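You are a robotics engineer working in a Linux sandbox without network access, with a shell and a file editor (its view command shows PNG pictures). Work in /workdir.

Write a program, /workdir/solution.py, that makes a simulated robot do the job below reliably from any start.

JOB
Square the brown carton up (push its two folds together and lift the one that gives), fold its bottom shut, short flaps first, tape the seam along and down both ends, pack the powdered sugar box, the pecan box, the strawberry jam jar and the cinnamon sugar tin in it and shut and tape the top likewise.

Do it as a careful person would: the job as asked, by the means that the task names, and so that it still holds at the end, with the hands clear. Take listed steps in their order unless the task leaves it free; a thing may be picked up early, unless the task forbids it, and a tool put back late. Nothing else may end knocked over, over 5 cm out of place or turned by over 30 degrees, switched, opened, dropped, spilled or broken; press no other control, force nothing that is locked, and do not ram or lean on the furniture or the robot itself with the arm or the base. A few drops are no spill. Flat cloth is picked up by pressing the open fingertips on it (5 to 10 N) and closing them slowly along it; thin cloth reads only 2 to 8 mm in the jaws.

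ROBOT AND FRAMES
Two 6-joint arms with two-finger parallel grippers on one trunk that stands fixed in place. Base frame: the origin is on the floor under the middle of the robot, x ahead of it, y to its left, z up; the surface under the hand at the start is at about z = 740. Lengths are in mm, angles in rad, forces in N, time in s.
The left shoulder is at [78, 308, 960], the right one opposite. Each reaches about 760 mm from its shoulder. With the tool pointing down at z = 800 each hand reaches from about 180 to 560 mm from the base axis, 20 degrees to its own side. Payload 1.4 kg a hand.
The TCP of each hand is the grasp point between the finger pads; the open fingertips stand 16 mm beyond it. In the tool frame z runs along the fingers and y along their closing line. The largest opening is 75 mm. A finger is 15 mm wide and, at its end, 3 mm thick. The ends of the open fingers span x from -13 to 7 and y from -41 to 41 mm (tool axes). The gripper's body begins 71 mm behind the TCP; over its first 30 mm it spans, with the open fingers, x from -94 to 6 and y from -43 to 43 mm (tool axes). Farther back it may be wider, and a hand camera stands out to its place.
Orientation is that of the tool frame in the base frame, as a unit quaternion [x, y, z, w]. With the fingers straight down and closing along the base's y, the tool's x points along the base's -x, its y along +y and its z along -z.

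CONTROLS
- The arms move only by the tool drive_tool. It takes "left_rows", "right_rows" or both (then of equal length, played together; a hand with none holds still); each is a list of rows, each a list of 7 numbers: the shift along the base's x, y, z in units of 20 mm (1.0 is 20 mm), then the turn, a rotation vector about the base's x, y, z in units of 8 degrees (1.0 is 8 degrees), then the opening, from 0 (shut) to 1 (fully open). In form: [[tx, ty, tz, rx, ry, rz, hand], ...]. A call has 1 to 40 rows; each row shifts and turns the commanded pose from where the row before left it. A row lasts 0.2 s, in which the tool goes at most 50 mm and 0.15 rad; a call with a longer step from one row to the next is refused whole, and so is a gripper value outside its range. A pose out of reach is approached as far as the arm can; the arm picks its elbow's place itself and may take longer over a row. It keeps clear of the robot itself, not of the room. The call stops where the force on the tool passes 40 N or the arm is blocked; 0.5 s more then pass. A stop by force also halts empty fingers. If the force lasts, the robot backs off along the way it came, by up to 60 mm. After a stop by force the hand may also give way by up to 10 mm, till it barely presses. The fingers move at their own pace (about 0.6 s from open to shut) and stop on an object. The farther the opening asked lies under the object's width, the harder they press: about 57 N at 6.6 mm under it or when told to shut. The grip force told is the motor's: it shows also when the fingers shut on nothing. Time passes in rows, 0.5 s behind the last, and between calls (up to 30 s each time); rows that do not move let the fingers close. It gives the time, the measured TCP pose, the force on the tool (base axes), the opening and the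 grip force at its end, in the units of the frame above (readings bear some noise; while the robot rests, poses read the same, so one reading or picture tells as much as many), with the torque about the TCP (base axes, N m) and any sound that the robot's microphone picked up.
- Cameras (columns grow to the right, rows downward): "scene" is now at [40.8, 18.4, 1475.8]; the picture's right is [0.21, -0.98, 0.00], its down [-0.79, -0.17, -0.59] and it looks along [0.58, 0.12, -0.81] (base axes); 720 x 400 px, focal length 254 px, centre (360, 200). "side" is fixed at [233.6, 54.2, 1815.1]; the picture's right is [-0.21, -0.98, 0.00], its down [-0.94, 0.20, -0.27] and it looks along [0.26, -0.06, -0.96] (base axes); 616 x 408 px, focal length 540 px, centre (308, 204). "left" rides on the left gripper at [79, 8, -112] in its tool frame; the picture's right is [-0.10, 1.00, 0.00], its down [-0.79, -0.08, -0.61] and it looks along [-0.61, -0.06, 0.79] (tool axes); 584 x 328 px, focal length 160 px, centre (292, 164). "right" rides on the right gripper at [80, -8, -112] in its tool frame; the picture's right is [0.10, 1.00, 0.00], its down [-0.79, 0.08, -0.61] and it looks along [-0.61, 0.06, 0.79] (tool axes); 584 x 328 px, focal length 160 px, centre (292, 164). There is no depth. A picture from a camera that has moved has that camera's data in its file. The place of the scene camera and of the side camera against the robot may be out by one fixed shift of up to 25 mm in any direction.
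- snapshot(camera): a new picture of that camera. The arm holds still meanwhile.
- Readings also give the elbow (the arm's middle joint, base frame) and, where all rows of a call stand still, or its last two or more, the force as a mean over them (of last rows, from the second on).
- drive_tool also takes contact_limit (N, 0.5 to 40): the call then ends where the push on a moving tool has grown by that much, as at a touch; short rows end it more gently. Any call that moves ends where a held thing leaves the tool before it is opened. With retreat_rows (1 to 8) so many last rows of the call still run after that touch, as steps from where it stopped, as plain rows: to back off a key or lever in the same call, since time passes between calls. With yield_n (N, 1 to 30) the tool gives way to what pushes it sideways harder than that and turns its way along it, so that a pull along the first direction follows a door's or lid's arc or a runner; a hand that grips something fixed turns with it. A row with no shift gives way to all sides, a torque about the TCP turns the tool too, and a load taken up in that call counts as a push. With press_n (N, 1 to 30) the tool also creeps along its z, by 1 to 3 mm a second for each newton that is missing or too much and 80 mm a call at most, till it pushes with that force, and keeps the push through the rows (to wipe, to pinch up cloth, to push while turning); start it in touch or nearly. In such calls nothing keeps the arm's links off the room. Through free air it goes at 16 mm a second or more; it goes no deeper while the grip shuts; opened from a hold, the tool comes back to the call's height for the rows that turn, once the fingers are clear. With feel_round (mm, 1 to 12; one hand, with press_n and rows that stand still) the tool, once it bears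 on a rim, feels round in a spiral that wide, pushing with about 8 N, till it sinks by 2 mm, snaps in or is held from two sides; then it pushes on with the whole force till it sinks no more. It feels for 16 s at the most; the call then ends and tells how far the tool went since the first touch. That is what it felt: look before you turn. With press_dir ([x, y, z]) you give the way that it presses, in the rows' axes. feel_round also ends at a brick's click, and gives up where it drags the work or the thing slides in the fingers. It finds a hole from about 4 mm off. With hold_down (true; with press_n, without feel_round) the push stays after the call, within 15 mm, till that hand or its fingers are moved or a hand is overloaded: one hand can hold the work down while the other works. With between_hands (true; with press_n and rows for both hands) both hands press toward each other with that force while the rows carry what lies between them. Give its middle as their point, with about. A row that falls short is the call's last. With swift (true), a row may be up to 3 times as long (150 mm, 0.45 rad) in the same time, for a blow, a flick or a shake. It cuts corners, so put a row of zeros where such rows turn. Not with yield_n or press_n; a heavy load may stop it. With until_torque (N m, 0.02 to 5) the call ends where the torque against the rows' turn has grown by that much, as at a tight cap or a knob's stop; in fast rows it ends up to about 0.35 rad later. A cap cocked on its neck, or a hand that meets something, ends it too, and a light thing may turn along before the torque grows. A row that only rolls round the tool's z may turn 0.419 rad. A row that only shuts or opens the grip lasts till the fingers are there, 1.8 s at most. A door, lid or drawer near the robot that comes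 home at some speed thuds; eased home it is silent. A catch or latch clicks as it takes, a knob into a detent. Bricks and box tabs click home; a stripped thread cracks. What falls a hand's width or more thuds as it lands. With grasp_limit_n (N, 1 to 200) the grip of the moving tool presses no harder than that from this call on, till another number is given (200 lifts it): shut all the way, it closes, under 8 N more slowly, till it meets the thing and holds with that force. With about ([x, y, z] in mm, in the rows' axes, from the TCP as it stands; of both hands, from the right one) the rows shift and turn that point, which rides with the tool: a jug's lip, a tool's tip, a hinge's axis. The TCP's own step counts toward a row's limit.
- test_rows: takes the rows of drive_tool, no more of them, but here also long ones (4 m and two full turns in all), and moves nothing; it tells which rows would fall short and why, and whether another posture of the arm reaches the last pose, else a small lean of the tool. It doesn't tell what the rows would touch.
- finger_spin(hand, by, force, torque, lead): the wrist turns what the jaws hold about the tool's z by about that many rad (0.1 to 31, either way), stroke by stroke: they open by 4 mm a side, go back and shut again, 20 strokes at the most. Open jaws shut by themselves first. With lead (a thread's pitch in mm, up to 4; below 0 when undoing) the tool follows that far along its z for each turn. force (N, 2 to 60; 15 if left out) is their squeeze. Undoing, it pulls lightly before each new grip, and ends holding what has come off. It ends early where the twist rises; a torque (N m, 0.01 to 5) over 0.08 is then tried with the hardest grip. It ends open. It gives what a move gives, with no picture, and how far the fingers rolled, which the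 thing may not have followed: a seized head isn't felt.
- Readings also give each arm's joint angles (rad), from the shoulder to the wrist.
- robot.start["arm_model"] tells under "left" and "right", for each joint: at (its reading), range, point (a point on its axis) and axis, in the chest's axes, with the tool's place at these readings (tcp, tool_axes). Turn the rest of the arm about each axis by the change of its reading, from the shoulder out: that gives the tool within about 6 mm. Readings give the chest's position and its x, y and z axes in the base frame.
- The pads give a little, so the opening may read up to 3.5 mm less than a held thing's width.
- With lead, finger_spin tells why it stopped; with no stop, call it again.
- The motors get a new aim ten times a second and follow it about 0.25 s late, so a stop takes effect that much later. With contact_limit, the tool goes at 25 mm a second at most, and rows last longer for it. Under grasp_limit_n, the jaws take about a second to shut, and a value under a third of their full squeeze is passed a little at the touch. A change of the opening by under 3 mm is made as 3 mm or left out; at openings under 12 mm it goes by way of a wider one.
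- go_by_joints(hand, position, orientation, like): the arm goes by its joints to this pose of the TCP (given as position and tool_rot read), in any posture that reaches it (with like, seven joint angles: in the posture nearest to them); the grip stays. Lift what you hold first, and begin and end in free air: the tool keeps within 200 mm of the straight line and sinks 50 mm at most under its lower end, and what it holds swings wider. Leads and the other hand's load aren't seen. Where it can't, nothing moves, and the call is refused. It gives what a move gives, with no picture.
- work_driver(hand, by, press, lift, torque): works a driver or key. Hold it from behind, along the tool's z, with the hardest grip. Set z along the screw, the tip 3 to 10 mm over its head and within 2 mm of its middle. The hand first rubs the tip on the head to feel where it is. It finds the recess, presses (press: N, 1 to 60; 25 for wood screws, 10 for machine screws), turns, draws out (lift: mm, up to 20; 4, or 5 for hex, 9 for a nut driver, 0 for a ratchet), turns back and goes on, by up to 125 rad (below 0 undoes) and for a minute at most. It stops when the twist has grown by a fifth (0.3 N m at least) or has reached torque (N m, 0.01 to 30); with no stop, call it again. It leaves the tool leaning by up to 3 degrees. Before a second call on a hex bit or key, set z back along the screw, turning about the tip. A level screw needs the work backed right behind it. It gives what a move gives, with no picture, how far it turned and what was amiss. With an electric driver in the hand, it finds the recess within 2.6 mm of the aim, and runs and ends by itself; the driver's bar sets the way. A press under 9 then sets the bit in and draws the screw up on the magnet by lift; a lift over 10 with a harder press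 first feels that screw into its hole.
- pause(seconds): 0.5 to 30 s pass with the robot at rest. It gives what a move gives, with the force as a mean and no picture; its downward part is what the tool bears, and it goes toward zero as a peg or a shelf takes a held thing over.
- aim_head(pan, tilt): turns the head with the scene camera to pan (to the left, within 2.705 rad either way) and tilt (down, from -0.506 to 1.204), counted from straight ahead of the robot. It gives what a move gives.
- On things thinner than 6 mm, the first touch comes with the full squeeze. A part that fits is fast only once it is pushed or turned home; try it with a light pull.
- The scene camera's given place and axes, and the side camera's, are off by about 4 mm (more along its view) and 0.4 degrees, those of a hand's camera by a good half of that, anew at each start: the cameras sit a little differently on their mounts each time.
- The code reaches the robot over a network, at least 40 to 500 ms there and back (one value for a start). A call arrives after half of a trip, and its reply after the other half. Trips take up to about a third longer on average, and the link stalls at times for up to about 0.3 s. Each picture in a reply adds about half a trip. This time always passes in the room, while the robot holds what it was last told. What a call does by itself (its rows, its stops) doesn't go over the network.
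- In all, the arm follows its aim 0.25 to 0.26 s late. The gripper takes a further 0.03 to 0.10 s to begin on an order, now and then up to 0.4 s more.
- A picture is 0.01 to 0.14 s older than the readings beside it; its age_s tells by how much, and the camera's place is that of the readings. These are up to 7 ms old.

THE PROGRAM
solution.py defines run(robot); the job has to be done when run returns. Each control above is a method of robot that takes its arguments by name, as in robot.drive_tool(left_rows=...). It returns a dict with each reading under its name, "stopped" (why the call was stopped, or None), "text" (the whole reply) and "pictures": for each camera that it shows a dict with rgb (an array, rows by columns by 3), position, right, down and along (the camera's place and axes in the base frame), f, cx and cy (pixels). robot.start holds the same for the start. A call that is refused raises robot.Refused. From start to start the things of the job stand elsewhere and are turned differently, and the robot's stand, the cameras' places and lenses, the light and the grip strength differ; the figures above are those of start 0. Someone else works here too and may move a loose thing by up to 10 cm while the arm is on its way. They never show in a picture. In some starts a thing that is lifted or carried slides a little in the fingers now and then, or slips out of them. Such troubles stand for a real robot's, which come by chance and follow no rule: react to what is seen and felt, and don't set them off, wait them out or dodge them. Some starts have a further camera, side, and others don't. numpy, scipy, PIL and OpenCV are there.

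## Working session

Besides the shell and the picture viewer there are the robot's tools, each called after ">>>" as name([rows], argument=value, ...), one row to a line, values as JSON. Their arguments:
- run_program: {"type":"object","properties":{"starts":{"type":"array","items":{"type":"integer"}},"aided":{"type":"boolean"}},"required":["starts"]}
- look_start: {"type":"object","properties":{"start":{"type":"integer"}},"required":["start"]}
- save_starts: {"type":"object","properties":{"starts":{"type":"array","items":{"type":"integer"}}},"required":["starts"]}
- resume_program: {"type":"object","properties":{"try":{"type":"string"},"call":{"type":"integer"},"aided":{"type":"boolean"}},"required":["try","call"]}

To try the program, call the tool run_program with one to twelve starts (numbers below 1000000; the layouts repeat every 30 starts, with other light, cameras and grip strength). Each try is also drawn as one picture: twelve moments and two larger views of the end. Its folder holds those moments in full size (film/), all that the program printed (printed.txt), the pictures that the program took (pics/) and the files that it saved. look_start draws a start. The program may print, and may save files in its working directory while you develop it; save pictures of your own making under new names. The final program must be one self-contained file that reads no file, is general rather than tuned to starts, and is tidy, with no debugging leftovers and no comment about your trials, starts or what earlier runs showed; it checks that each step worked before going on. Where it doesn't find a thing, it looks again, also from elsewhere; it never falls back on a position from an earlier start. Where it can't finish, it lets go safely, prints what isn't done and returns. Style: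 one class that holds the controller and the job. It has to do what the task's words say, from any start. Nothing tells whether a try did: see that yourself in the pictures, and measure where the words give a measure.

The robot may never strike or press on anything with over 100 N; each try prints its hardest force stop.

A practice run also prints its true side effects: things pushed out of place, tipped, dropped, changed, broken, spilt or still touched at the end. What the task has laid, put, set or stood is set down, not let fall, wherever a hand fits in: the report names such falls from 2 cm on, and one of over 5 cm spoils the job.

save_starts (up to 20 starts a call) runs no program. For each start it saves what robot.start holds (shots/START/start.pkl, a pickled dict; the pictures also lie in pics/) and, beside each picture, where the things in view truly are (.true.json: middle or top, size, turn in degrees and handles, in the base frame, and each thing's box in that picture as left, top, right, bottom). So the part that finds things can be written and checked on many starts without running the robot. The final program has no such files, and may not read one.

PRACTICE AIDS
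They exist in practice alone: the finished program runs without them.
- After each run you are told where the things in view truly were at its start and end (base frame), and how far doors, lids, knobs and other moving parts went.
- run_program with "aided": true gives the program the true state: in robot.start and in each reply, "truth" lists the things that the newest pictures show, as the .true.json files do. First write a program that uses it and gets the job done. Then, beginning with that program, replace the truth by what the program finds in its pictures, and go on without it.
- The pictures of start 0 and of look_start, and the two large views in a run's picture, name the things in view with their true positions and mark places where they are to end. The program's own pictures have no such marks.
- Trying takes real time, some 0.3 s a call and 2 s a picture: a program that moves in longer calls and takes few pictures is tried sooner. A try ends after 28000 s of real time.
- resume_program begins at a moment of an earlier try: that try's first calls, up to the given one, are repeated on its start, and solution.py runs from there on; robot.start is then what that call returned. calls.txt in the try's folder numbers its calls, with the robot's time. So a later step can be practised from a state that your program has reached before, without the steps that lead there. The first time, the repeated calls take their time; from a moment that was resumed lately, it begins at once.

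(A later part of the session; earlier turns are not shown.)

View /workdir/view/a.png

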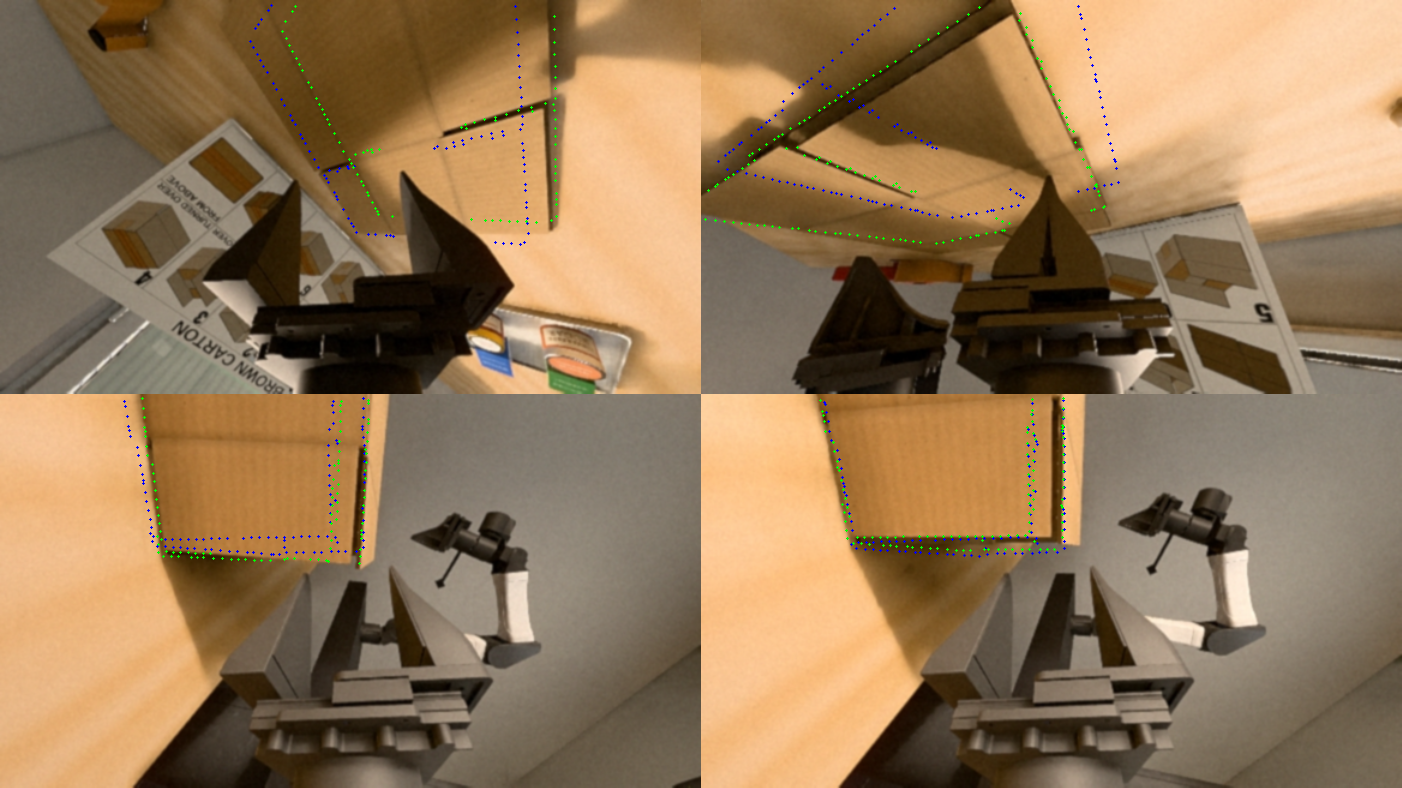

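```bash
cd /workdir; for d in runs/09[5-7]_start*; do awk -v d=$(basename $d) 'BEGIN{printf "%s ",d} /^== /{c=($0~/measure/)} / look s[0-9]+ [lr]/{ s=""; for(i=4;i<=NF;i++) if($i~/^[lr][0-9]+$/) sh[substr($i,1,1)]=$i; for(i=4;i<=NF;i++) if($i~/^[lr]\(.*d\(/){h=substr($i,1,1); match($i,/d\(.*/); v=substr($i,RSTART+1); if(c) printf "%s%s ",sh[h],v; else if(n[h]++<1) printf "|%s%s ",sh[h],v}} END{print ""}' $d/log.txt; done | sed 's/_start/_/'; cat dev/v2.py
```

```text
095_34 r64(1,4,3) r60(-2,-3,-4) l62(2,2,-1) |l74(0,4,-1) |r65(1,2,1) 
095_37 r70(0,3,-1) r56(2,3,-1) l71(2,-1,1) |l67(-1,-1,1) |r66(-1,1,-1) 
095_43 r62(-1,2,1) r63(1,-1,1) l67(1,0,1) |l68(-4,0,-1) |r72(3,1,1) 
095_54 r68(5,10,9) r63(-1,0,-3) l62(4,0,-5) |l67(-1,7,0) |r67(2,3,2) 
095_69 r57(2,0,5) r50(-4,-3,-2) l58(-12,4,-20) |r57(2,6,4) |l68(-4,6,2) 
095_77 r62(-4,3,5) r60(-2,-2,-2) l63(-8,4,-4) |l68(0,0,0) |r61(2,-1,1) 
096_39 r55(1,4,5) r52(-5,-1,-5) l48(0,0,0) |r61(1,2,4) |l49(0,0,0) 
096_40 r58(1,5,3) r52(3,1,2) l62(4,-3,-2) |l64(-2,1,0) |r60(2,0,0) 
096_42 r64(6,2,2) r54(-3,1,0) l65(11,-6,3) |l67(-4,2,-3) |r69(8,-5,-1) 
096_48 r65(-4,6,5) r67(-3,-1,-4) l67(-9,4,-12) |r71(1,5,2) |l63(-3,2,1) 
096_64 r64(6,3,1) r63(-1,-2,-4) l66(6,-6,-1) |l71(0,7,-3) |r69(3,2,3) 
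096_84 r69(-1,5,4) r66(-3,-1,-2) l57(-1,-2,-2) |l71(-1,3,-4) |r67(3,2,1) 
097_31 r58(-4,12,2) r63(-2,-2,0) l50(1,9,37) |l60(-17,-3,-31) |r58(1,0,1) 
097_35 r62(4,-2,1) r61(-2,-1,-1) l70(3,-5,3) |l65(-6,0,1) |r65(0,2,-1) 
097_36 r56(2,-1,1) r63(-3,3,-1) l61(-2,-1,9) |l67(-2,5,-1) |r61(-2,2,1) 
097_49 r60(4,5,0) r63(-3,-1,-1) l68(5,7,-3) |l65(2,3,2) |r63(1,2,1) 
097_50 r66(7,7,5) r62(-2,-2,-2) l62(-1,3,2) |r67(1,3,4) |l69(2,6,-1) 
097_52 r58(1,6,3) r57(2,-2,-5) l64(-1,3,-5) |r63(1,3,-1) |l68(1,1,0) 
097_60 r64(3,2,5) r66(-2,0,-1) l64(-3,-6,-8) |r69(2,3,0) |l59(-4,1,4) 
097_68 r62(-2,13,9) r55(0,3,0) l59(-9,0,-13) |r63(0,-1,-1) |l60(-5,3,1) 
097_74 r58(5,4,0) r65(-1,-1,0) l62(-4,2,-4) |l64(2,1,1) |r61(-2,1,0) 
097_75 r67(-3,9,2) r67(-1,0,1) l63(-8,8,-6) |r69(1,0,-1) |l66(-1,2,-1) 
exec(open('/workdir/dev/rep.py').read())
for run in sys.argv[1:]:
    P=Rep(run); last=None; print(run)
    for k,sh in enumerate(P.S):
        st=pickle.loads(sh['state']); o=(I(st['scene_error']*(1,1,1,10,10,10)),)+tuple(I(st['arm'][h].offset*10) for h in HANDS)
        if o!=last and (k<60 and k%2==0 or k%25==0): print('  ',sh['n'],sh['who'][:18],*o); last=o
```

```bash
cd /workdir; ls; wc src/*.py
```

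```text
dev
pics
runs
shots
solution.py
src
src_090
src_091
src_092
src_093
src_094
src_095
src_096
src_097
start0
tools
view
   254   1492  10162 src/a_head.py
   356   2514  19753 src/b_ctl.py
   250   1945  16250 src/c_see.py
   302   1894  16781 src/c_things.py
   308   2147  18017 src/d_open.py
   135    841   7402 src/e_flaps.py
   198   1122  10167 src/f_tape.py
    91    568   5112 src/g_flip.py
   146   1043   8576 src/h_pack.py
    88    503   4676 src/z_main.py
  2128  14069 116896 total
```

```bash
cd /workdir; cat src/a_head.py src/b_ctl.py
```

```text
"""Squares a flat carton, folds and tapes its bottom, packs four things, and shuts and tapes its top.

Lengths are in mm, angles in degrees and forces in N, all in the robot's base frame. In the
carton's own frame X runs along its length to the right, Y away from the robot and z up.
"""
import math
from functools import reduce
from itertools import product
from types import SimpleNamespace as Record

import cv2
import numpy as np
from scipy.linalg import block_diag
from scipy.ndimage import map_coordinates
from scipy.spatial.transform import Rotation


class Trouble(Exception):
    """A step has not gone as it should."""


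def vec(*parts):
    return np.array(parts, float)


def unit(v):
    return np.asarray(v, float) / np.linalg.norm(v)


def sin(angle):
    return math.sin(math.radians(angle))


def cos(angle):
    return math.cos(math.radians(angle))


def atan2(y, x):
    return math.degrees(math.atan2(y, x))


def wrap(angle, period=360):
    return (angle + period / 2) % period - period / 2


def rot_x(a):
    return np.array([[1, 0, 0], [0, cos(a), -sin(a)], [0, sin(a), cos(a)]])


def rot_y(a):
    return np.array([[cos(a), 0, sin(a)], [0, 1, 0], [-sin(a), 0, cos(a)]])


def rot_z(a):
    return np.array([[cos(a), -sin(a), 0], [sin(a), cos(a), 0], [0, 0, 1]])


def turn_of(rot):
    """The rotation vector of a matrix, in degrees."""
    return np.degrees(Rotation.from_matrix(rot).as_rotvec())


def turned(turn):
    """The matrix of a rotation vector in degrees."""
    return Rotation.from_rotvec(np.radians(turn)).as_matrix()


def frame(z, x):
    """Axes with the given z, and x as near to the given one as can be."""
    z = unit(z)
    x = unit(x - z * (x @ z))
    return np.column_stack([x, np.cross(z, x), z])


def tool(heading, tilt, camera):
    """Fingers down, the camera toward one heading, then the tips swung by tilt toward another."""
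    return rot_z(heading) @ rot_y(-tilt) @ rot_z(camera - heading) @ np.diag([1., -1, -1])


def way(point=None, rot=None, at=(0, 0, 0), grip=None, force=None):
    """A waypoint: the tool's own point `at` comes to `point` and pushes there with `force`.

    What is left out stays as it was.
    """
    return Record(point=point, rot=rot, at=vec(*at), grip=grip, force=force)


def changed(record, **changes):
    return Record(**{**vars(record), **changes})


def moved(w, shift=0, **changes):
    return changed(w, **{'point': w.point + shift, **changes})


def block(origin, rot, low, high):
    """A solid box as (middle, axes, half sizes)."""
    low, high = vec(*low), vec(*high)
    return origin + rot @ (low + high) / 2, rot, np.abs(high - low) / 2


def edge_points(middle, axes, half):
    """Points along the edges of a box."""
    grid = np.array(list(product(*(np.linspace(-h, h, math.ceil(h / 9) + 1) for h in half))))
    return middle + grid[(np.abs(grid) >= half - 1e-6).sum(1) >= 2] @ axes.T


def box_plates(middle, axes, half):
    """The faces of a box. A plate is its middle, two half sides, and whether it is round and whether printed."""
    sides = axes.T * half[:, None]
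    return np.array([(middle + sign * sides[k], sides[k - 1], sides[k - 2], ZERO)
                     for k in range(3) for sign in (1, -1)])


def disc_plates(middle, radius, printed=False):
    """A level disc."""
    return np.array([(middle, (radius, 0, 0), (0, radius, 0), (1, printed, 0))], float)


def can_plates(foot, radius, height):
    """The side and the top of an upright cylinder."""
    side = np.array([((radius * .99, 0, height / 2), (0, radius * .197, 0), (0, 0, height / 2), ZERO)])
    return np.vstack([disc_plates(foot + UP * height, radius),
                      *(placed(side, foot, rot_z(angle)) for angle in np.arange(0, 360, 22.5))])


def placed(plates, origin, axes):
    """Plates that are given in a frame with this origin and these axes."""
    result = plates.copy()
    result[:, :3] = plates[:, :3] @ axes.T
    result[:, 0] += origin
    return result


def shifted(plates, pivot, move):
    """Plates turned about a pivot and shifted; the move is a shift and a rotation vector."""
    rot = turned(move[3:])
    return placed(plates, pivot - rot @ pivot + move[:3], rot)


def tube_plates(middle, axes, shear, upper, lower, flat):
    """The carton's outer faces: four walls round the z of the axes, the flaps, and a flat one's slits."""
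    x, y, z = axes.T
    slant, right, corner = x * cos(shear) + y * sin(shear), x * sin(shear) - y * cos(shear), CARD * sin(shear)
    walls = dict(left=(-100 * x, -right, slant, 70, 54.5), right=(100 * x, right, slant, 70, 54.5),
                 near=(-70 * slant, -y, x, 100, 56.5), far=(70 * slant, y, x, 100, 56.5))
    plates = [(middle + place + out * CARD, side * (half + corner), z * high, ZERO)
              for place, out, side, half, high in walls.values()]
    for sign, flaps in ((1, upper), (-1, lower)):
        for name, (place, out, side, half, high) in walls.items():
            reach = (sign * z * cos(flaps[name]) - out * sin(flaps[name])) * (high + 14.5) / 2
            plates.append((middle + place + out * CARD + sign * z * high + reach, side * half, reach, ZERO))
        if flat:
            plates.append((middle - 100 * x + 70 * slant + y * (CARD + .3) + sign * z * 91, x * 2, z * 35, (0, 1, 0)))
    return np.array(plates)


def first_hit(plates, origin, rays):
    """How far along each ray the nearest plate lies, and which one it is."""
    sides = np.stack([plates[:, 1], plates[:, 2], np.cross(plates[:, 1], plates[:, 2])], 2)
    dual = np.linalg.inv(sides)
    start, run = dual @ (origin - plates[:, 0])[:, :, None], dual @ rays.T
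    far = -start[:, 2] / (run[:, 2] + 1e-15)
    a, b = (np.abs(start[:, k] + far * run[:, k]) for k in (0, 1))
    inside = np.where(plates[:, 3, :1] > 0, np.hypot(a, b), np.maximum(a, b)) <= 1
    far = np.where(inside & (far > 12), far, 1e6)
    return far.min(0), far.argmin(0)


UP, ZERO, LEVEL = vec(0, 0, 1), vec(0, 0, 0), np.eye(3)
TABLE = 740.
HANDS = ('left', 'right')

# The arms: joint ranges, joint stiffness (N m/rad), the tool's axes at the wrist, the fingertips.
LOW, HIGH = vec(-148, -88, 2, -88, -88, -118), vec(148, 118, 168, 88, 88, 118)
LOWEST_AIM = LOW + vec(1, 1, 16, .5, .5, .5)
STIFFNESS = vec(80, 80, 80, 10, 10, 10)
FARTHEST_LEAD = 100.
FLANGE = rot_y(90)
TIP = vec(-3, 0, 16)
OPEN = 75.

# The carton between its creases, its card, its flaps' creases above the table, its shear when flat.
LENGTH, WIDTH, FLAP, CARD = 204., 144., 71.5, 3.8
HINGE_INVERTED, HINGE_UPRIGHT = 178.5, 109.
FLAT = 2
SIDES = ('left', 'right', 'near', 'far')
STRAIGHT, SHUT = dict.fromkeys(SIDES, 0), dict.fromkeys(SIDES, 90)

# The tape gun as it lies, x along its handle toward the roller: its parts and the roller's middle.
GUN_PARTS = (((-153, -28, 16), (-20, -6, 42)), ((-21, -46, 0), (87, 62, 58)),
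             ((87, -63, 0), (154, -22, 58)))
ROLLER = vec(143, -52, 29)

# Its red handle and core, and the tool's pose on the handle for taping and for just moving it.
GUN_RED = np.vstack([box_plates(*block(ZERO, LEVEL, (-153, -28, 14), (-27, -7, 44))),
                     disc_plates(vec(33, 8, 54), 37.5)])
TAPING_HOLD = way(vec(-50, -17, 29), rot_y(-22) @ frame(-UP, vec(1, 0, 0)))
MOVING_HOLDS = [way(vec(-68, -17, 29), tool(0, tilt, camera))
                for tilt, camera in ((42, 180), (28, 180), (12, 180), (12, 0), (-15, 0))]

# Blends of log red, green and blue in which things stand out from whatever is round them.
TINTS = dict(card=(-.4, -.4, -.2), blue=(-.6, 0, .6), green=(-.6, 1, -.4), red=(1, -1, 0), white=(-.5, -.2, .7),
             tape=(.7, 0, -.7))
BROWN, ANY_COLOUR = 'card tape', 'card tape red'

# Things by name: size, the radius of a round one's label, the tints of its face and edges, the turns to search.
THINGS = {'powdered sugar box': ((50, 80, 36), 0, 'blue', ANY_COLOUR, 180),
          'pecan box': ((48, 76, 32), 0, 'green', ANY_COLOUR, 180),
          'strawberry jam jar': ((50, 50, 44), 19, 'white', ANY_COLOUR, 0),
          'cinnamon sugar tin': ((55, 55, 40), 22.5, 'red', ANY_COLOUR, 0),
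          'tray': ((202, 202, 10), 0, 'white', 'white', 90),
          'tape gun': ((307, 125, 58), 0, 'red', 'red', 360)}

# The head's pan and tilt (rad) for the work, and for looking elsewhere.
GLANCES = ((-.25, .95), (.25, 1.1), (-.6, .8))

# Where the right hand looks for the tape gun.
LOOKOUT = way(vec(400, -540, 960), tool(-20, 15, 160))

# Edges: how many directions are told apart, the slope of a faint one, and the grey level lost in grain.
DIRECTIONS, FAINT, DARK = 12, .012, 50

# How far off the scene camera's pose and the joints' zeros may be, and a hand besides that.
SCENE_DOUBT, JOINT_DOUBT = (15, 15, 15, .4, .4, .4), (.8, .8, 1.2, 2, 2, 3.5)
HAND_DOUBT = vec(3, 3, 3, .9, .9, .9)


class Packer:
    """The controller of both arms, the cameras' measurements and the job."""

    def __init__(self, robot):
        self.robot = robot
        self.reply = robot.start
        self.arm = {}
        for hand, side in zip(HANDS, (1, -1)):
            arm = self.arm[hand] = Record(
                side=side, base=vec(*self.reply['chest position']) + vec(60, 300 * side, 0),
                grip=min(OPEN, self.reply[hand + '_grip_width']), at=ZERO, bias=ZERO, offset=np.zeros(6),
                weight=None, cargo=[], outline=[], trim=np.zeros(6))
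            self.take_over(hand)
        self.scene_error = np.zeros(6)
        self.doubt = np.diag(np.square(SCENE_DOUBT + JOINT_DOUBT * 2))
        *self.things, self.tray, self.gun = (
            Record(name=name, size=vec(*size), disc=disc, tint=tint, edges=edges, period=period, foot=None, yaw=0,
                   held=None, done=False, grasp=None, relay=None)
            for name, (size, disc, tint, edges, period) in THINGS.items())
        for thing, end in zip(self.things, (-1, 1, -1, 1)):
            thing.end = end
        self.gun.home = self.gun.rest = self.gun.hold = None
        self.edge = self.carton = self.spot = None
        self.shapes, self.views, self.folded = {}, {}, []
        self.calibrated = self.gun.seen = False
        self.sealed = self.attempt = self.lost = self.veer = 0

    # ------------------------------------------------------------------ the arms' model

    def solve(self, hand, point, rot):
        """The joint angles for a TCP pose, and how many degrees they keep from their limits."""
        wrist = point - rot @ vec(44, 0, 166.3) - self.arm[hand].base
        yaw = atan2(wrist[1], wrist[0])
        local = rot_z(-yaw) @ rot @ FLANGE.T
        swing = math.degrees(math.asin(np.clip(local[1, 0], -1, 1)))
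        pitch = wrap(atan2(-local[2, 0], local[0, 0]) - 60) + 60
        rest = rot_z(-swing) @ rot_y(-pitch) @ local
        out = math.hypot(wrist[0], wrist[1]) - 20 - 74 * cos(pitch)
        up = wrist[2] + 74 * sin(pitch)
        span, upper, fore = math.hypot(out, up), 264, 252.3
        bend = math.degrees(math.acos(np.clip(
            (span ** 2 - upper ** 2 - fore ** 2) / (2 * upper * fore), -1, 1)))
        shoulder = atan2(out, up) - atan2(fore * sin(bend), upper + fore * cos(bend))
        elbow = bend + 13.76
        q = vec(yaw, shoulder, elbow, pitch + 90 - shoulder - elbow, swing,
                atan2(rest[2, 1], rest[1, 1]))
        stretch = bend - 10 - max(0, span - upper - fore)
        motors = q - self.arm[hand].offset
        return q, min((motors - LOW).min(), (HIGH - motors).min(), stretch / 2, 160 - elbow)

    def forward(self, hand, q):
        """The TCP pose for these joint angles, with each joint's place and axis."""
        place, rot, places, axes = self.arm[hand].base, LEVEL, [], []
        chain = ((rot_z, 2, 0, (20, 0, 0)), (rot_y, 1, 0, (0, 0, 264)),
                 (rot_y, 1, -90, (245, 0, 60)), (rot_y, 1, 0, (74, 0, 0)),
                 (rot_z, 2, 0, (0, 0, 0)), (rot_x, 0, 0, (166.3, 0, -44)))
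        for angle, (about, axis, zero, link) in zip(q, chain):
            places.append(place)
            axes.append(rot[:, axis])
            rot = rot @ about(angle + zero)
            place = place + rot @ link
        return place, rot @ FLANGE, np.array(places), np.array(axes)

    def torques(self, hand, q, force, at):
        """The joint torques (N m) that push with a force at a point of the tool."""
        point, rot, places, axes = self.forward(hand, q)
        return np.cross(axes, point + rot @ at - places) @ force / 1000

    def lag(self, hand, q, torque):
        """How far each joint trails its command for friction, and how far it sags."""
        point, rot, places, axes = self.forward(hand, q)
        middles = [*(places[1:4] + places[2:5]) / 2, point + rot @ vec(-40, 0, -115)]
        masses = (1.3, 1., .5, 1.)
        lever = np.zeros(6)
        for j in (1, 2, 3):
            arm = sum(m * (c - places[j]) for m, c in zip(masses[j - 1:], middles[j - 1:]))
            lever[j] = np.cross(arm, -UP) @ axes[j] / 1000
        friction = vec(.33, .77, .26, 1.23, 1, .89)
        friction += vec(0, .95, 1.45, 2.25, 0, 0) * np.abs(lever - torque / 9.8)
        return friction, vec(0, -.35 * lever[1], -.1, 0, 0, 0)

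    # ------------------------------------------------------------------ moving

    def call(self, control, **arguments):
        reply = getattr(self.robot, control)(**arguments)
        if 'left_position' in reply:
            self.reply = reply
        return reply

    def reading(self, hand):
        """The TCP pose as the motors tell it."""
        return (vec(*self.reply[hand + '_position']),
                Rotation.from_quat(self.reply[hand + '_tool_rot']).as_matrix())

    def joints(self, hand):
        """The joint angles, put right by what the cameras have shown."""
        q, side = np.degrees(self.reply[hand + '_joint angles']), self.arm[hand].side
        return vec(-side * q[0], q[1], q[3], q[4], side * (q[5] - 90), -side * q[6]) + self.arm[hand].offset

    def pose(self, hand):
        """The TCP pose as it truly is."""
        point, rot = self.forward(hand, self.joints(hand))[:2]
        return point + self.arm[hand].bias, rot

    def width(self, hand):
        return self.reply[hand + '_grip_width']

    def where(self, hand):
        """Where the hand's working point has got to."""
        point, rot = self.pose(hand)
        return point + rot @ self.arm[hand].at

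    def aim(self, hand):
        """The waypoint that the hand was last sent to."""
        arm = self.arm[hand]
        point, rot = self.forward(hand, arm.q)[:2]
        return way(point + rot @ arm.at + arm.bias, rot, arm.at, arm.grip, arm.force)

    def take_over(self, hand):
        """Goes on from where the hand is, as the robot does after a stop."""
        arm = self.arm[hand]
        arm.q, arm.command, arm.force = self.joints(hand), self.reading(hand), ZERO
        arm.slack, arm.push, arm.trim = np.zeros(6), np.zeros(6), np.zeros(6)

    def posture(self, hand, w):
        return self.solve(hand, w.point - w.rot @ w.at - self.arm[hand].bias, w.rot)

    def leg(self, hand, start, end, shares, by_joints):
        """Joint angles along a straight leg, or along one that is straight in the joints."""
        first, last = self.posture(hand, start)[0], self.posture(hand, end)[0]
        if by_joints:
            return [first + (last - first) * u for u in shares]
        origin = start.point + start.rot @ (end.at - start.at)
        turn = turn_of(end.rot @ start.rot.T)
        return [self.posture(hand, way(origin + (end.point - origin) * u,
                                       turned(turn * u) @ start.rot, end.at))[0] for u in shares]

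    def go(self, pace=25, rows=1, rest=1, by_joints=False, squeeze=None, **ways):
        """Takes each named hand through its waypoints, in step; pace is in mm a row."""
        ways = {hand: w if isinstance(w, list) else [w] for hand, w in ways.items()}
        now = {hand: self.aim(hand) for hand in ways}
        plan = {hand: [] for hand in ways}
        for k in range(max(map(len, ways.values()))):
            goal, count = {}, rows
            for hand, stops in ways.items():
                w, old = stops[min(k, len(stops) - 1)], now[hand]
                given = {key: value for key, value in vars(w).items() if value is not None}
                goal[hand] = new = Record(**{**vars(old), **given})
                if w.point is None:
                    new.at = old.at
                poses = [self.forward(hand, q)[:2] for q in
                         self.leg(hand, old, new, np.linspace(0, 1, 5), by_joints)]
                for (p0, r0), (p1, r1) in zip(poses, poses[1:]):
                    count = max(count, 4 * np.linalg.norm(p1 - p0) / pace,
                                4 * np.linalg.norm(turn_of(r1 @ r0.T)) / min(7, 2.5 + pace / 8))
                count = max(count, np.linalg.norm(new.force - old.force) / 2.5)
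            count = math.ceil(count - 1e-3)
            shares = np.arange(1, count + 1) / count
            for hand, new in goal.items():
                old = now[hand]
                plan[hand] += [(q, new.grip, old.force + (new.force - old.force) * u, new.at)
                               for q, u in zip(self.leg(hand, old, new, shares, by_joints), shares)]
            now = goal
        self.play(plan, rest, squeeze)

    def row(self, hand, q, grip, force, at):
        """One row toward these joint angles, leading them by friction, sag and the wanted push."""
        arm = self.arm[hand]
        torque = self.torques(hand, q, force, at)
        if arm.weight:
            torque = torque + self.torques(hand, q, UP * arm.weight[0], arm.weight[1])
        push = np.degrees(torque / STIFFNESS)
        if force.any():
            lead = self.forward(hand, q + 1.15 * push)[0] - self.forward(hand, q)[0]
            push = push * min(1, FARTHEST_LEAD / np.linalg.norm(lead))
        arm.slack = np.clip(arm.slack + (q - arm.q + .3 * (push - arm.push)) / .12, -1, 1)
        arm.trim = arm.trim * np.exp(-np.abs(q - arm.q) / 2)
        arm.q, arm.push, arm.grip, arm.force, arm.at = q, push, grip, force, at
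        friction, sag = self.lag(hand, q, torque)
        wanted = q - arm.offset + arm.slack * friction + sag + arm.trim + push
        point, rot = self.forward(hand, np.clip(wanted, LOWEST_AIM, HIGH - .5))[:2]
        shift, turn = point - arm.command[0], turn_of(rot @ arm.command[1].T)
        share = min(1, 49 / (np.linalg.norm(shift) + 1e-9), 8.4 / (np.linalg.norm(turn) + 1e-9))
        arm.command = arm.command[0] + shift * share, turned(turn * share) @ arm.command[1]
        return [*map(float, shift * share / 20), *map(float, turn * share / 8), float(grip / OPEN)]

    def play(self, plan, rest, squeeze):
        """Sends a plan in calls of 40 rows at most. A flap that slips off a finger is no stop."""
        plan = {hand: steps + steps[-1:] * rest for hand, steps in plan.items()}
        limit = {} if squeeze is None else {'grasp_limit_n': squeeze}
        total, sent, slips = len(next(iter(plan.values()))), 0, 0
        while sent < total:
            rows = {hand + '_rows': [self.row(hand, *step) for step in steps[sent:sent + 40]]
                    for hand, steps in plan.items()}
            stop = self.call('drive_tool', **rows, **limit)['stopped'] or ''
            lost = [hand for hand in HANDS if self.arm[hand].cargo and self.width(hand) < 12]
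            if 'left the tool' in stop and slips < 3 and not lost:
                sent += int(stop.split('row')[1].split()[0].strip(':,')) - 1
                for hand in HANDS:
                    arm = self.arm[hand]
                    arm.command = self.reading(hand)
                    steps = plan.get(hand, [(arm.q, arm.grip, arm.force, arm.at)] * total)
                    plan[hand] = steps[:sent] + steps[sent:sent + 1] * 2 + steps[sent:]
                total, slips = total + 2, slips + 1
            elif stop or 'out of reach' in self.reply['text']:
                for hand in HANDS if stop else plan:
                    self.take_over(hand)
                raise Trouble(stop.split('(the')[0] or 'a pose is out of reach')
            elif lost:
                raise Trouble(f'the {lost[0]} hand has lost what it held')
            else:
                sent += 40

    def settle(self, *hands):
        """Trims the command of hands in free air till they read what was asked."""
        for _ in range(3):
            plan = {}
            for hand in hands:
                arm = self.arm[hand]
                error = np.clip(arm.q, LOWEST_AIM + arm.offset + .5, HIGH + arm.offset - 1) - self.joints(hand)
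                miss = np.linalg.norm(self.where(hand) - self.aim(hand).point)
                if miss > 2 or np.abs(error).max() > .7:
                    large, ahead = np.abs(error) > .15, error * arm.slack > .9 * np.abs(error)
                    arm.trim = np.where(large, np.where(ahead, np.clip(arm.trim + error, -4, 4), 0), arm.trim)
                    arm.slack = np.where(large, np.sign(error), arm.slack)
                    plan[hand] = [(arm.q, arm.grip, arm.force, arm.at)]
            if not plan:
                return
            self.play(plan, 2, None)

    def step(self, hand, shift, pace=15, **changes):
        self.go(pace, **{hand: moved(self.aim(hand), shift, **changes)})

    # ------------------------------------------------------------------ keeping clear

    def shape(self, hand, grip):
        """The hand as boxes and as points on them, in the tool's axes."""
        half = round(grip / 6) * 3
        if (hand, half) not in self.shapes:
            rail, lens = 65 - half * .58, 8 * self.arm[hand].side
            parts = [((-94, -rail, -101), (6, rail, -71)), ((-77, -33, -200), (-11, 33, -101)),
                     ((-11, lens - 6, -140), (70, lens + 6, -118)),
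                     ((70, lens - 14, -136), (103, lens + 14, -103))]
            points = [point for part in parts for point in edge_points(*block(ZERO, LEVEL, *part))]
            for side, back in product((1, -1), (0, 10, 20, 32, 45, 59, 73, 87)):
                wide, thick = 13 + .93 * max(0, back - 5), half + 3 + .2 * back
                points += [(x, side * thick, 16 - back) for x in np.linspace(-wide, 7, 3)]
                if back in (20, 45, 87):
                    parts.append(((-wide, side * half, 16 - back), (7, side * thick, 16 - back * .4)))
            self.shapes[hand, half] = parts, np.array(points)
        return self.shapes[hand, half]

    def hand_blocks(self, hand, w=None, cargo=True):
        """A hand and its forearm as an obstacle, where it is or at a waypoint."""
        w = w or self.aim(hand)
        point = w.point - w.rot @ w.at
        blocks = [block(point, w.rot, *part) for part in self.shape(hand, w.grip or 0)[0]]
        places, axes = self.forward(hand, self.posture(hand, w)[0])[2:]
        for a, b in (places[2:4], places[3:5], (places[4] + axes[4] * 45, places[4] + axes[4] * 78)):
            blocks.append(block(a, frame(b - a, vec(.01, .02, 1)), (-42, -42, -20),
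                                (42, 42, np.linalg.norm(b - a) + 20)))
        return blocks + [(point + w.rot @ middle, w.rot @ axes, half)
                         for middle, axes, half in self.arm[hand].cargo if cargo]

    def load(self, hand, blocks=(), weight=None):
        """Notes what the hand now carries: boxes of the room, and their weight with its point."""
        w, arm = self.aim(hand), self.arm[hand]
        point = w.point - w.rot @ w.at
        arm.cargo = [((middle - point) @ w.rot, w.rot.T @ axes, half) for middle, axes, half in blocks]
        arm.outline = [edge_points(*part) for part in arm.cargo]
        arm.weight = weight and (weight[0], (weight[1] - point) @ w.rot)

    @staticmethod
    def thing_block(thing):
        return block(thing.foot, rot_z(thing.yaw), thing.size * vec(-.5, -.5, 0), thing.size * vec(.5, .5, 1))

    def room(self, carton=True, but=None):
        """What stands about, as boxes: table, leaflet, trunk, tray, things, tape gun and carton."""
        blocks = [block(ZERO, LEVEL, (self.edge, -900, 600), (1200, 900, TABLE)),
                  block(vec(self.edge + 400, 0, TABLE), rot_y(12), (0, -560, 0), (300, 200, 320)),
                  block(ZERO, LEVEL, (-200, -480, 925), (176, 480, 950))]
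        blocks += [self.thing_block(thing) for thing in (self.tray, *self.things)
                   if thing is not but and not thing.held and not thing.done]
        if self.gun is not but and not self.gun.held:
            blocks += [block(self.gun.foot, rot_z(self.gun.yaw), *part) for part in GUN_PARTS]
        return blocks + (self.carton_blocks() if carton else [])

    @staticmethod
    def gaps(points, blocks):
        """Each point's distance from the nearest box, below 0 inside."""
        middles, axes, halves = map(np.array, zip(*blocks))
        out = np.abs((points[None] - middles[:, None]) @ axes) - halves[:, None]
        return (np.linalg.norm(np.maximum(out, 0), axis=2) + np.minimum(out.max(2), 0)).min(0)

    def clearance(self, hand, q, grip, blocks, bare=0, cargo=True):
        """The least gap between arm and boxes, or hand and upper arm, but for so many mm of the fingertips."""
        point, rot, places, axes = self.forward(hand, q)
        points = self.shape(hand, grip)[1]
        points = np.vstack([points[points[:, 2] <= 16 - bare], *self.arm[hand].outline * cargo])
        points = point + self.arm[hand].bias + points @ rot.T
        links = np.vstack([np.linspace(places[2], places[3], 7), places[4] + axes[4] * 62])
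        gaps, upper = self.gaps(np.vstack([points, links]), blocks), unit(places[2] - places[1])
        beside = points - places[1] - np.clip((points - places[1]) @ upper, 0, 264)[:, None] * upper
        return min(gaps[:-8].min(), (gaps[-8:] - (42, 40, 37, 33, 29, 25, 22, 36)).min(),
                   np.linalg.norm(beside, axis=1).min() - 55)

    def rate(self, hand, ways, blocks=None, bare=25, floor=-1e9):
        """How well a hand can take these waypoints: the least of its reach and its clearance."""
        postures = [self.posture(hand, w) for w in ways]
        worth = min(1.5 * margin for _, margin in postures)
        for w, (q, _) in zip(ways, postures):
            if worth > floor and w.force is not None:
                led = q - self.arm[hand].offset + np.degrees(self.torques(hand, q, w.force, w.at) / STIFFNESS)
                worth = min(worth, 3 * (led - LOW).min() + 6, 3 * (HIGH - led).min() + 6)
            if worth > floor and blocks:
                worth = min(worth, self.clearance(hand, q, w.grip or 0, blocks, bare, False))
        return worth

    def choose(self, hand, options, blocks=None, bare=25, enough=20):
        """The first option (name, waypoints) that rates well enough, else the best, with its rate."""
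        best = (-1e9, None, None)
        for name, ways in options:
            worth = self.rate(hand, ways, blocks, bare, best[0])
            if worth > best[0]:
                best = (worth, name, ways)
                if worth >= enough:
                    break
        return best

    def travel(self, hand, goal, pace=40):
        """Goes to a waypoint in free air, round whatever is in the way."""
        self.arm[hand].bias = ZERO
        blocks = self.room() + self.hand_blocks(HANDS[hand == 'left'])
        start = self.aim(hand)
        goal = moved(goal, force=ZERO, grip=start.grip if goal.grip is None else goal.grip)
        first, (last, margin) = self.posture(hand, start)[0], self.posture(hand, goal)
        if margin < -15:
            raise Trouble(f'the {hand} hand cannot reach where it has to go')
        ends = [self.clearance(hand, q, goal.grip, blocks) for q in (first, last)]

        def raised(q, by):
            """The arm drawn up and in at its shoulder and elbow."""
            return q + vec(0, -by, -.2 * by, .2 * by, 0, 0)

        middle, best = (first + last) / 2, (-1e9, None)
        routes = [[]] + [[raised(middle, by)] for by in (8, 16, 26)]
        for by in (6, 14, 24):
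            routes += [[raised(first, by)], [raised(last, by)], [raised(first, by), raised(last, by)],
                       [raised(first, by), raised(middle, by + 10), raised(last, by)]]
        for route in routes:
            stops = [first, *route, last]
            path = np.vstack([np.linspace(a, b, 2 + int(np.abs(b - a).max() / 6))
                              for a, b in zip(stops, stops[1:])])
            points = np.array([self.forward(hand, q)[0] for q in path])
            worth = 0
            for q, point in zip(path, points):
                wanted = min(30, *(gap + .25 * np.linalg.norm(point - end) - 1
                                   for gap, end in zip(ends, points[[0, -1]])))
                worth = min(worth, self.clearance(hand, q, goal.grip, blocks) - wanted)
                if worth < best[0]:
                    break
            if worth > best[0]:
                best = (worth, route)
            if worth >= 0:
                break
        vias = [way(*self.forward(hand, q)[:2], grip=goal.grip, force=ZERO) for q in best[1]]
        self.go(pace, by_joints=True, **{hand: vias + [goal]})

    def aside(self, hand):
        """A place for a hand out of the scene camera's view of the work."""
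        side = self.arm[hand].side
        return way(vec(330, 440 * side, 990), tool(20 * side, 20, 180 + 20 * side))

    def park(self, *hands):
        for hand in hands:
            if np.linalg.norm(self.aim(hand).point - self.aside(hand).point) > 30:
                self.travel(hand, self.aside(hand))

    def let_go(self, **shifts):
        """Ends all pushing where these hands are, and draws them off by the given shifts."""
        here = {hand: changed(self.aim(hand), point=self.where(hand), force=ZERO) for hand in shifts}
        self.go(12, **{hand: [w, moved(w, shifts[hand] / 5), moved(w, shifts[hand])] for hand, w in here.items()})
```

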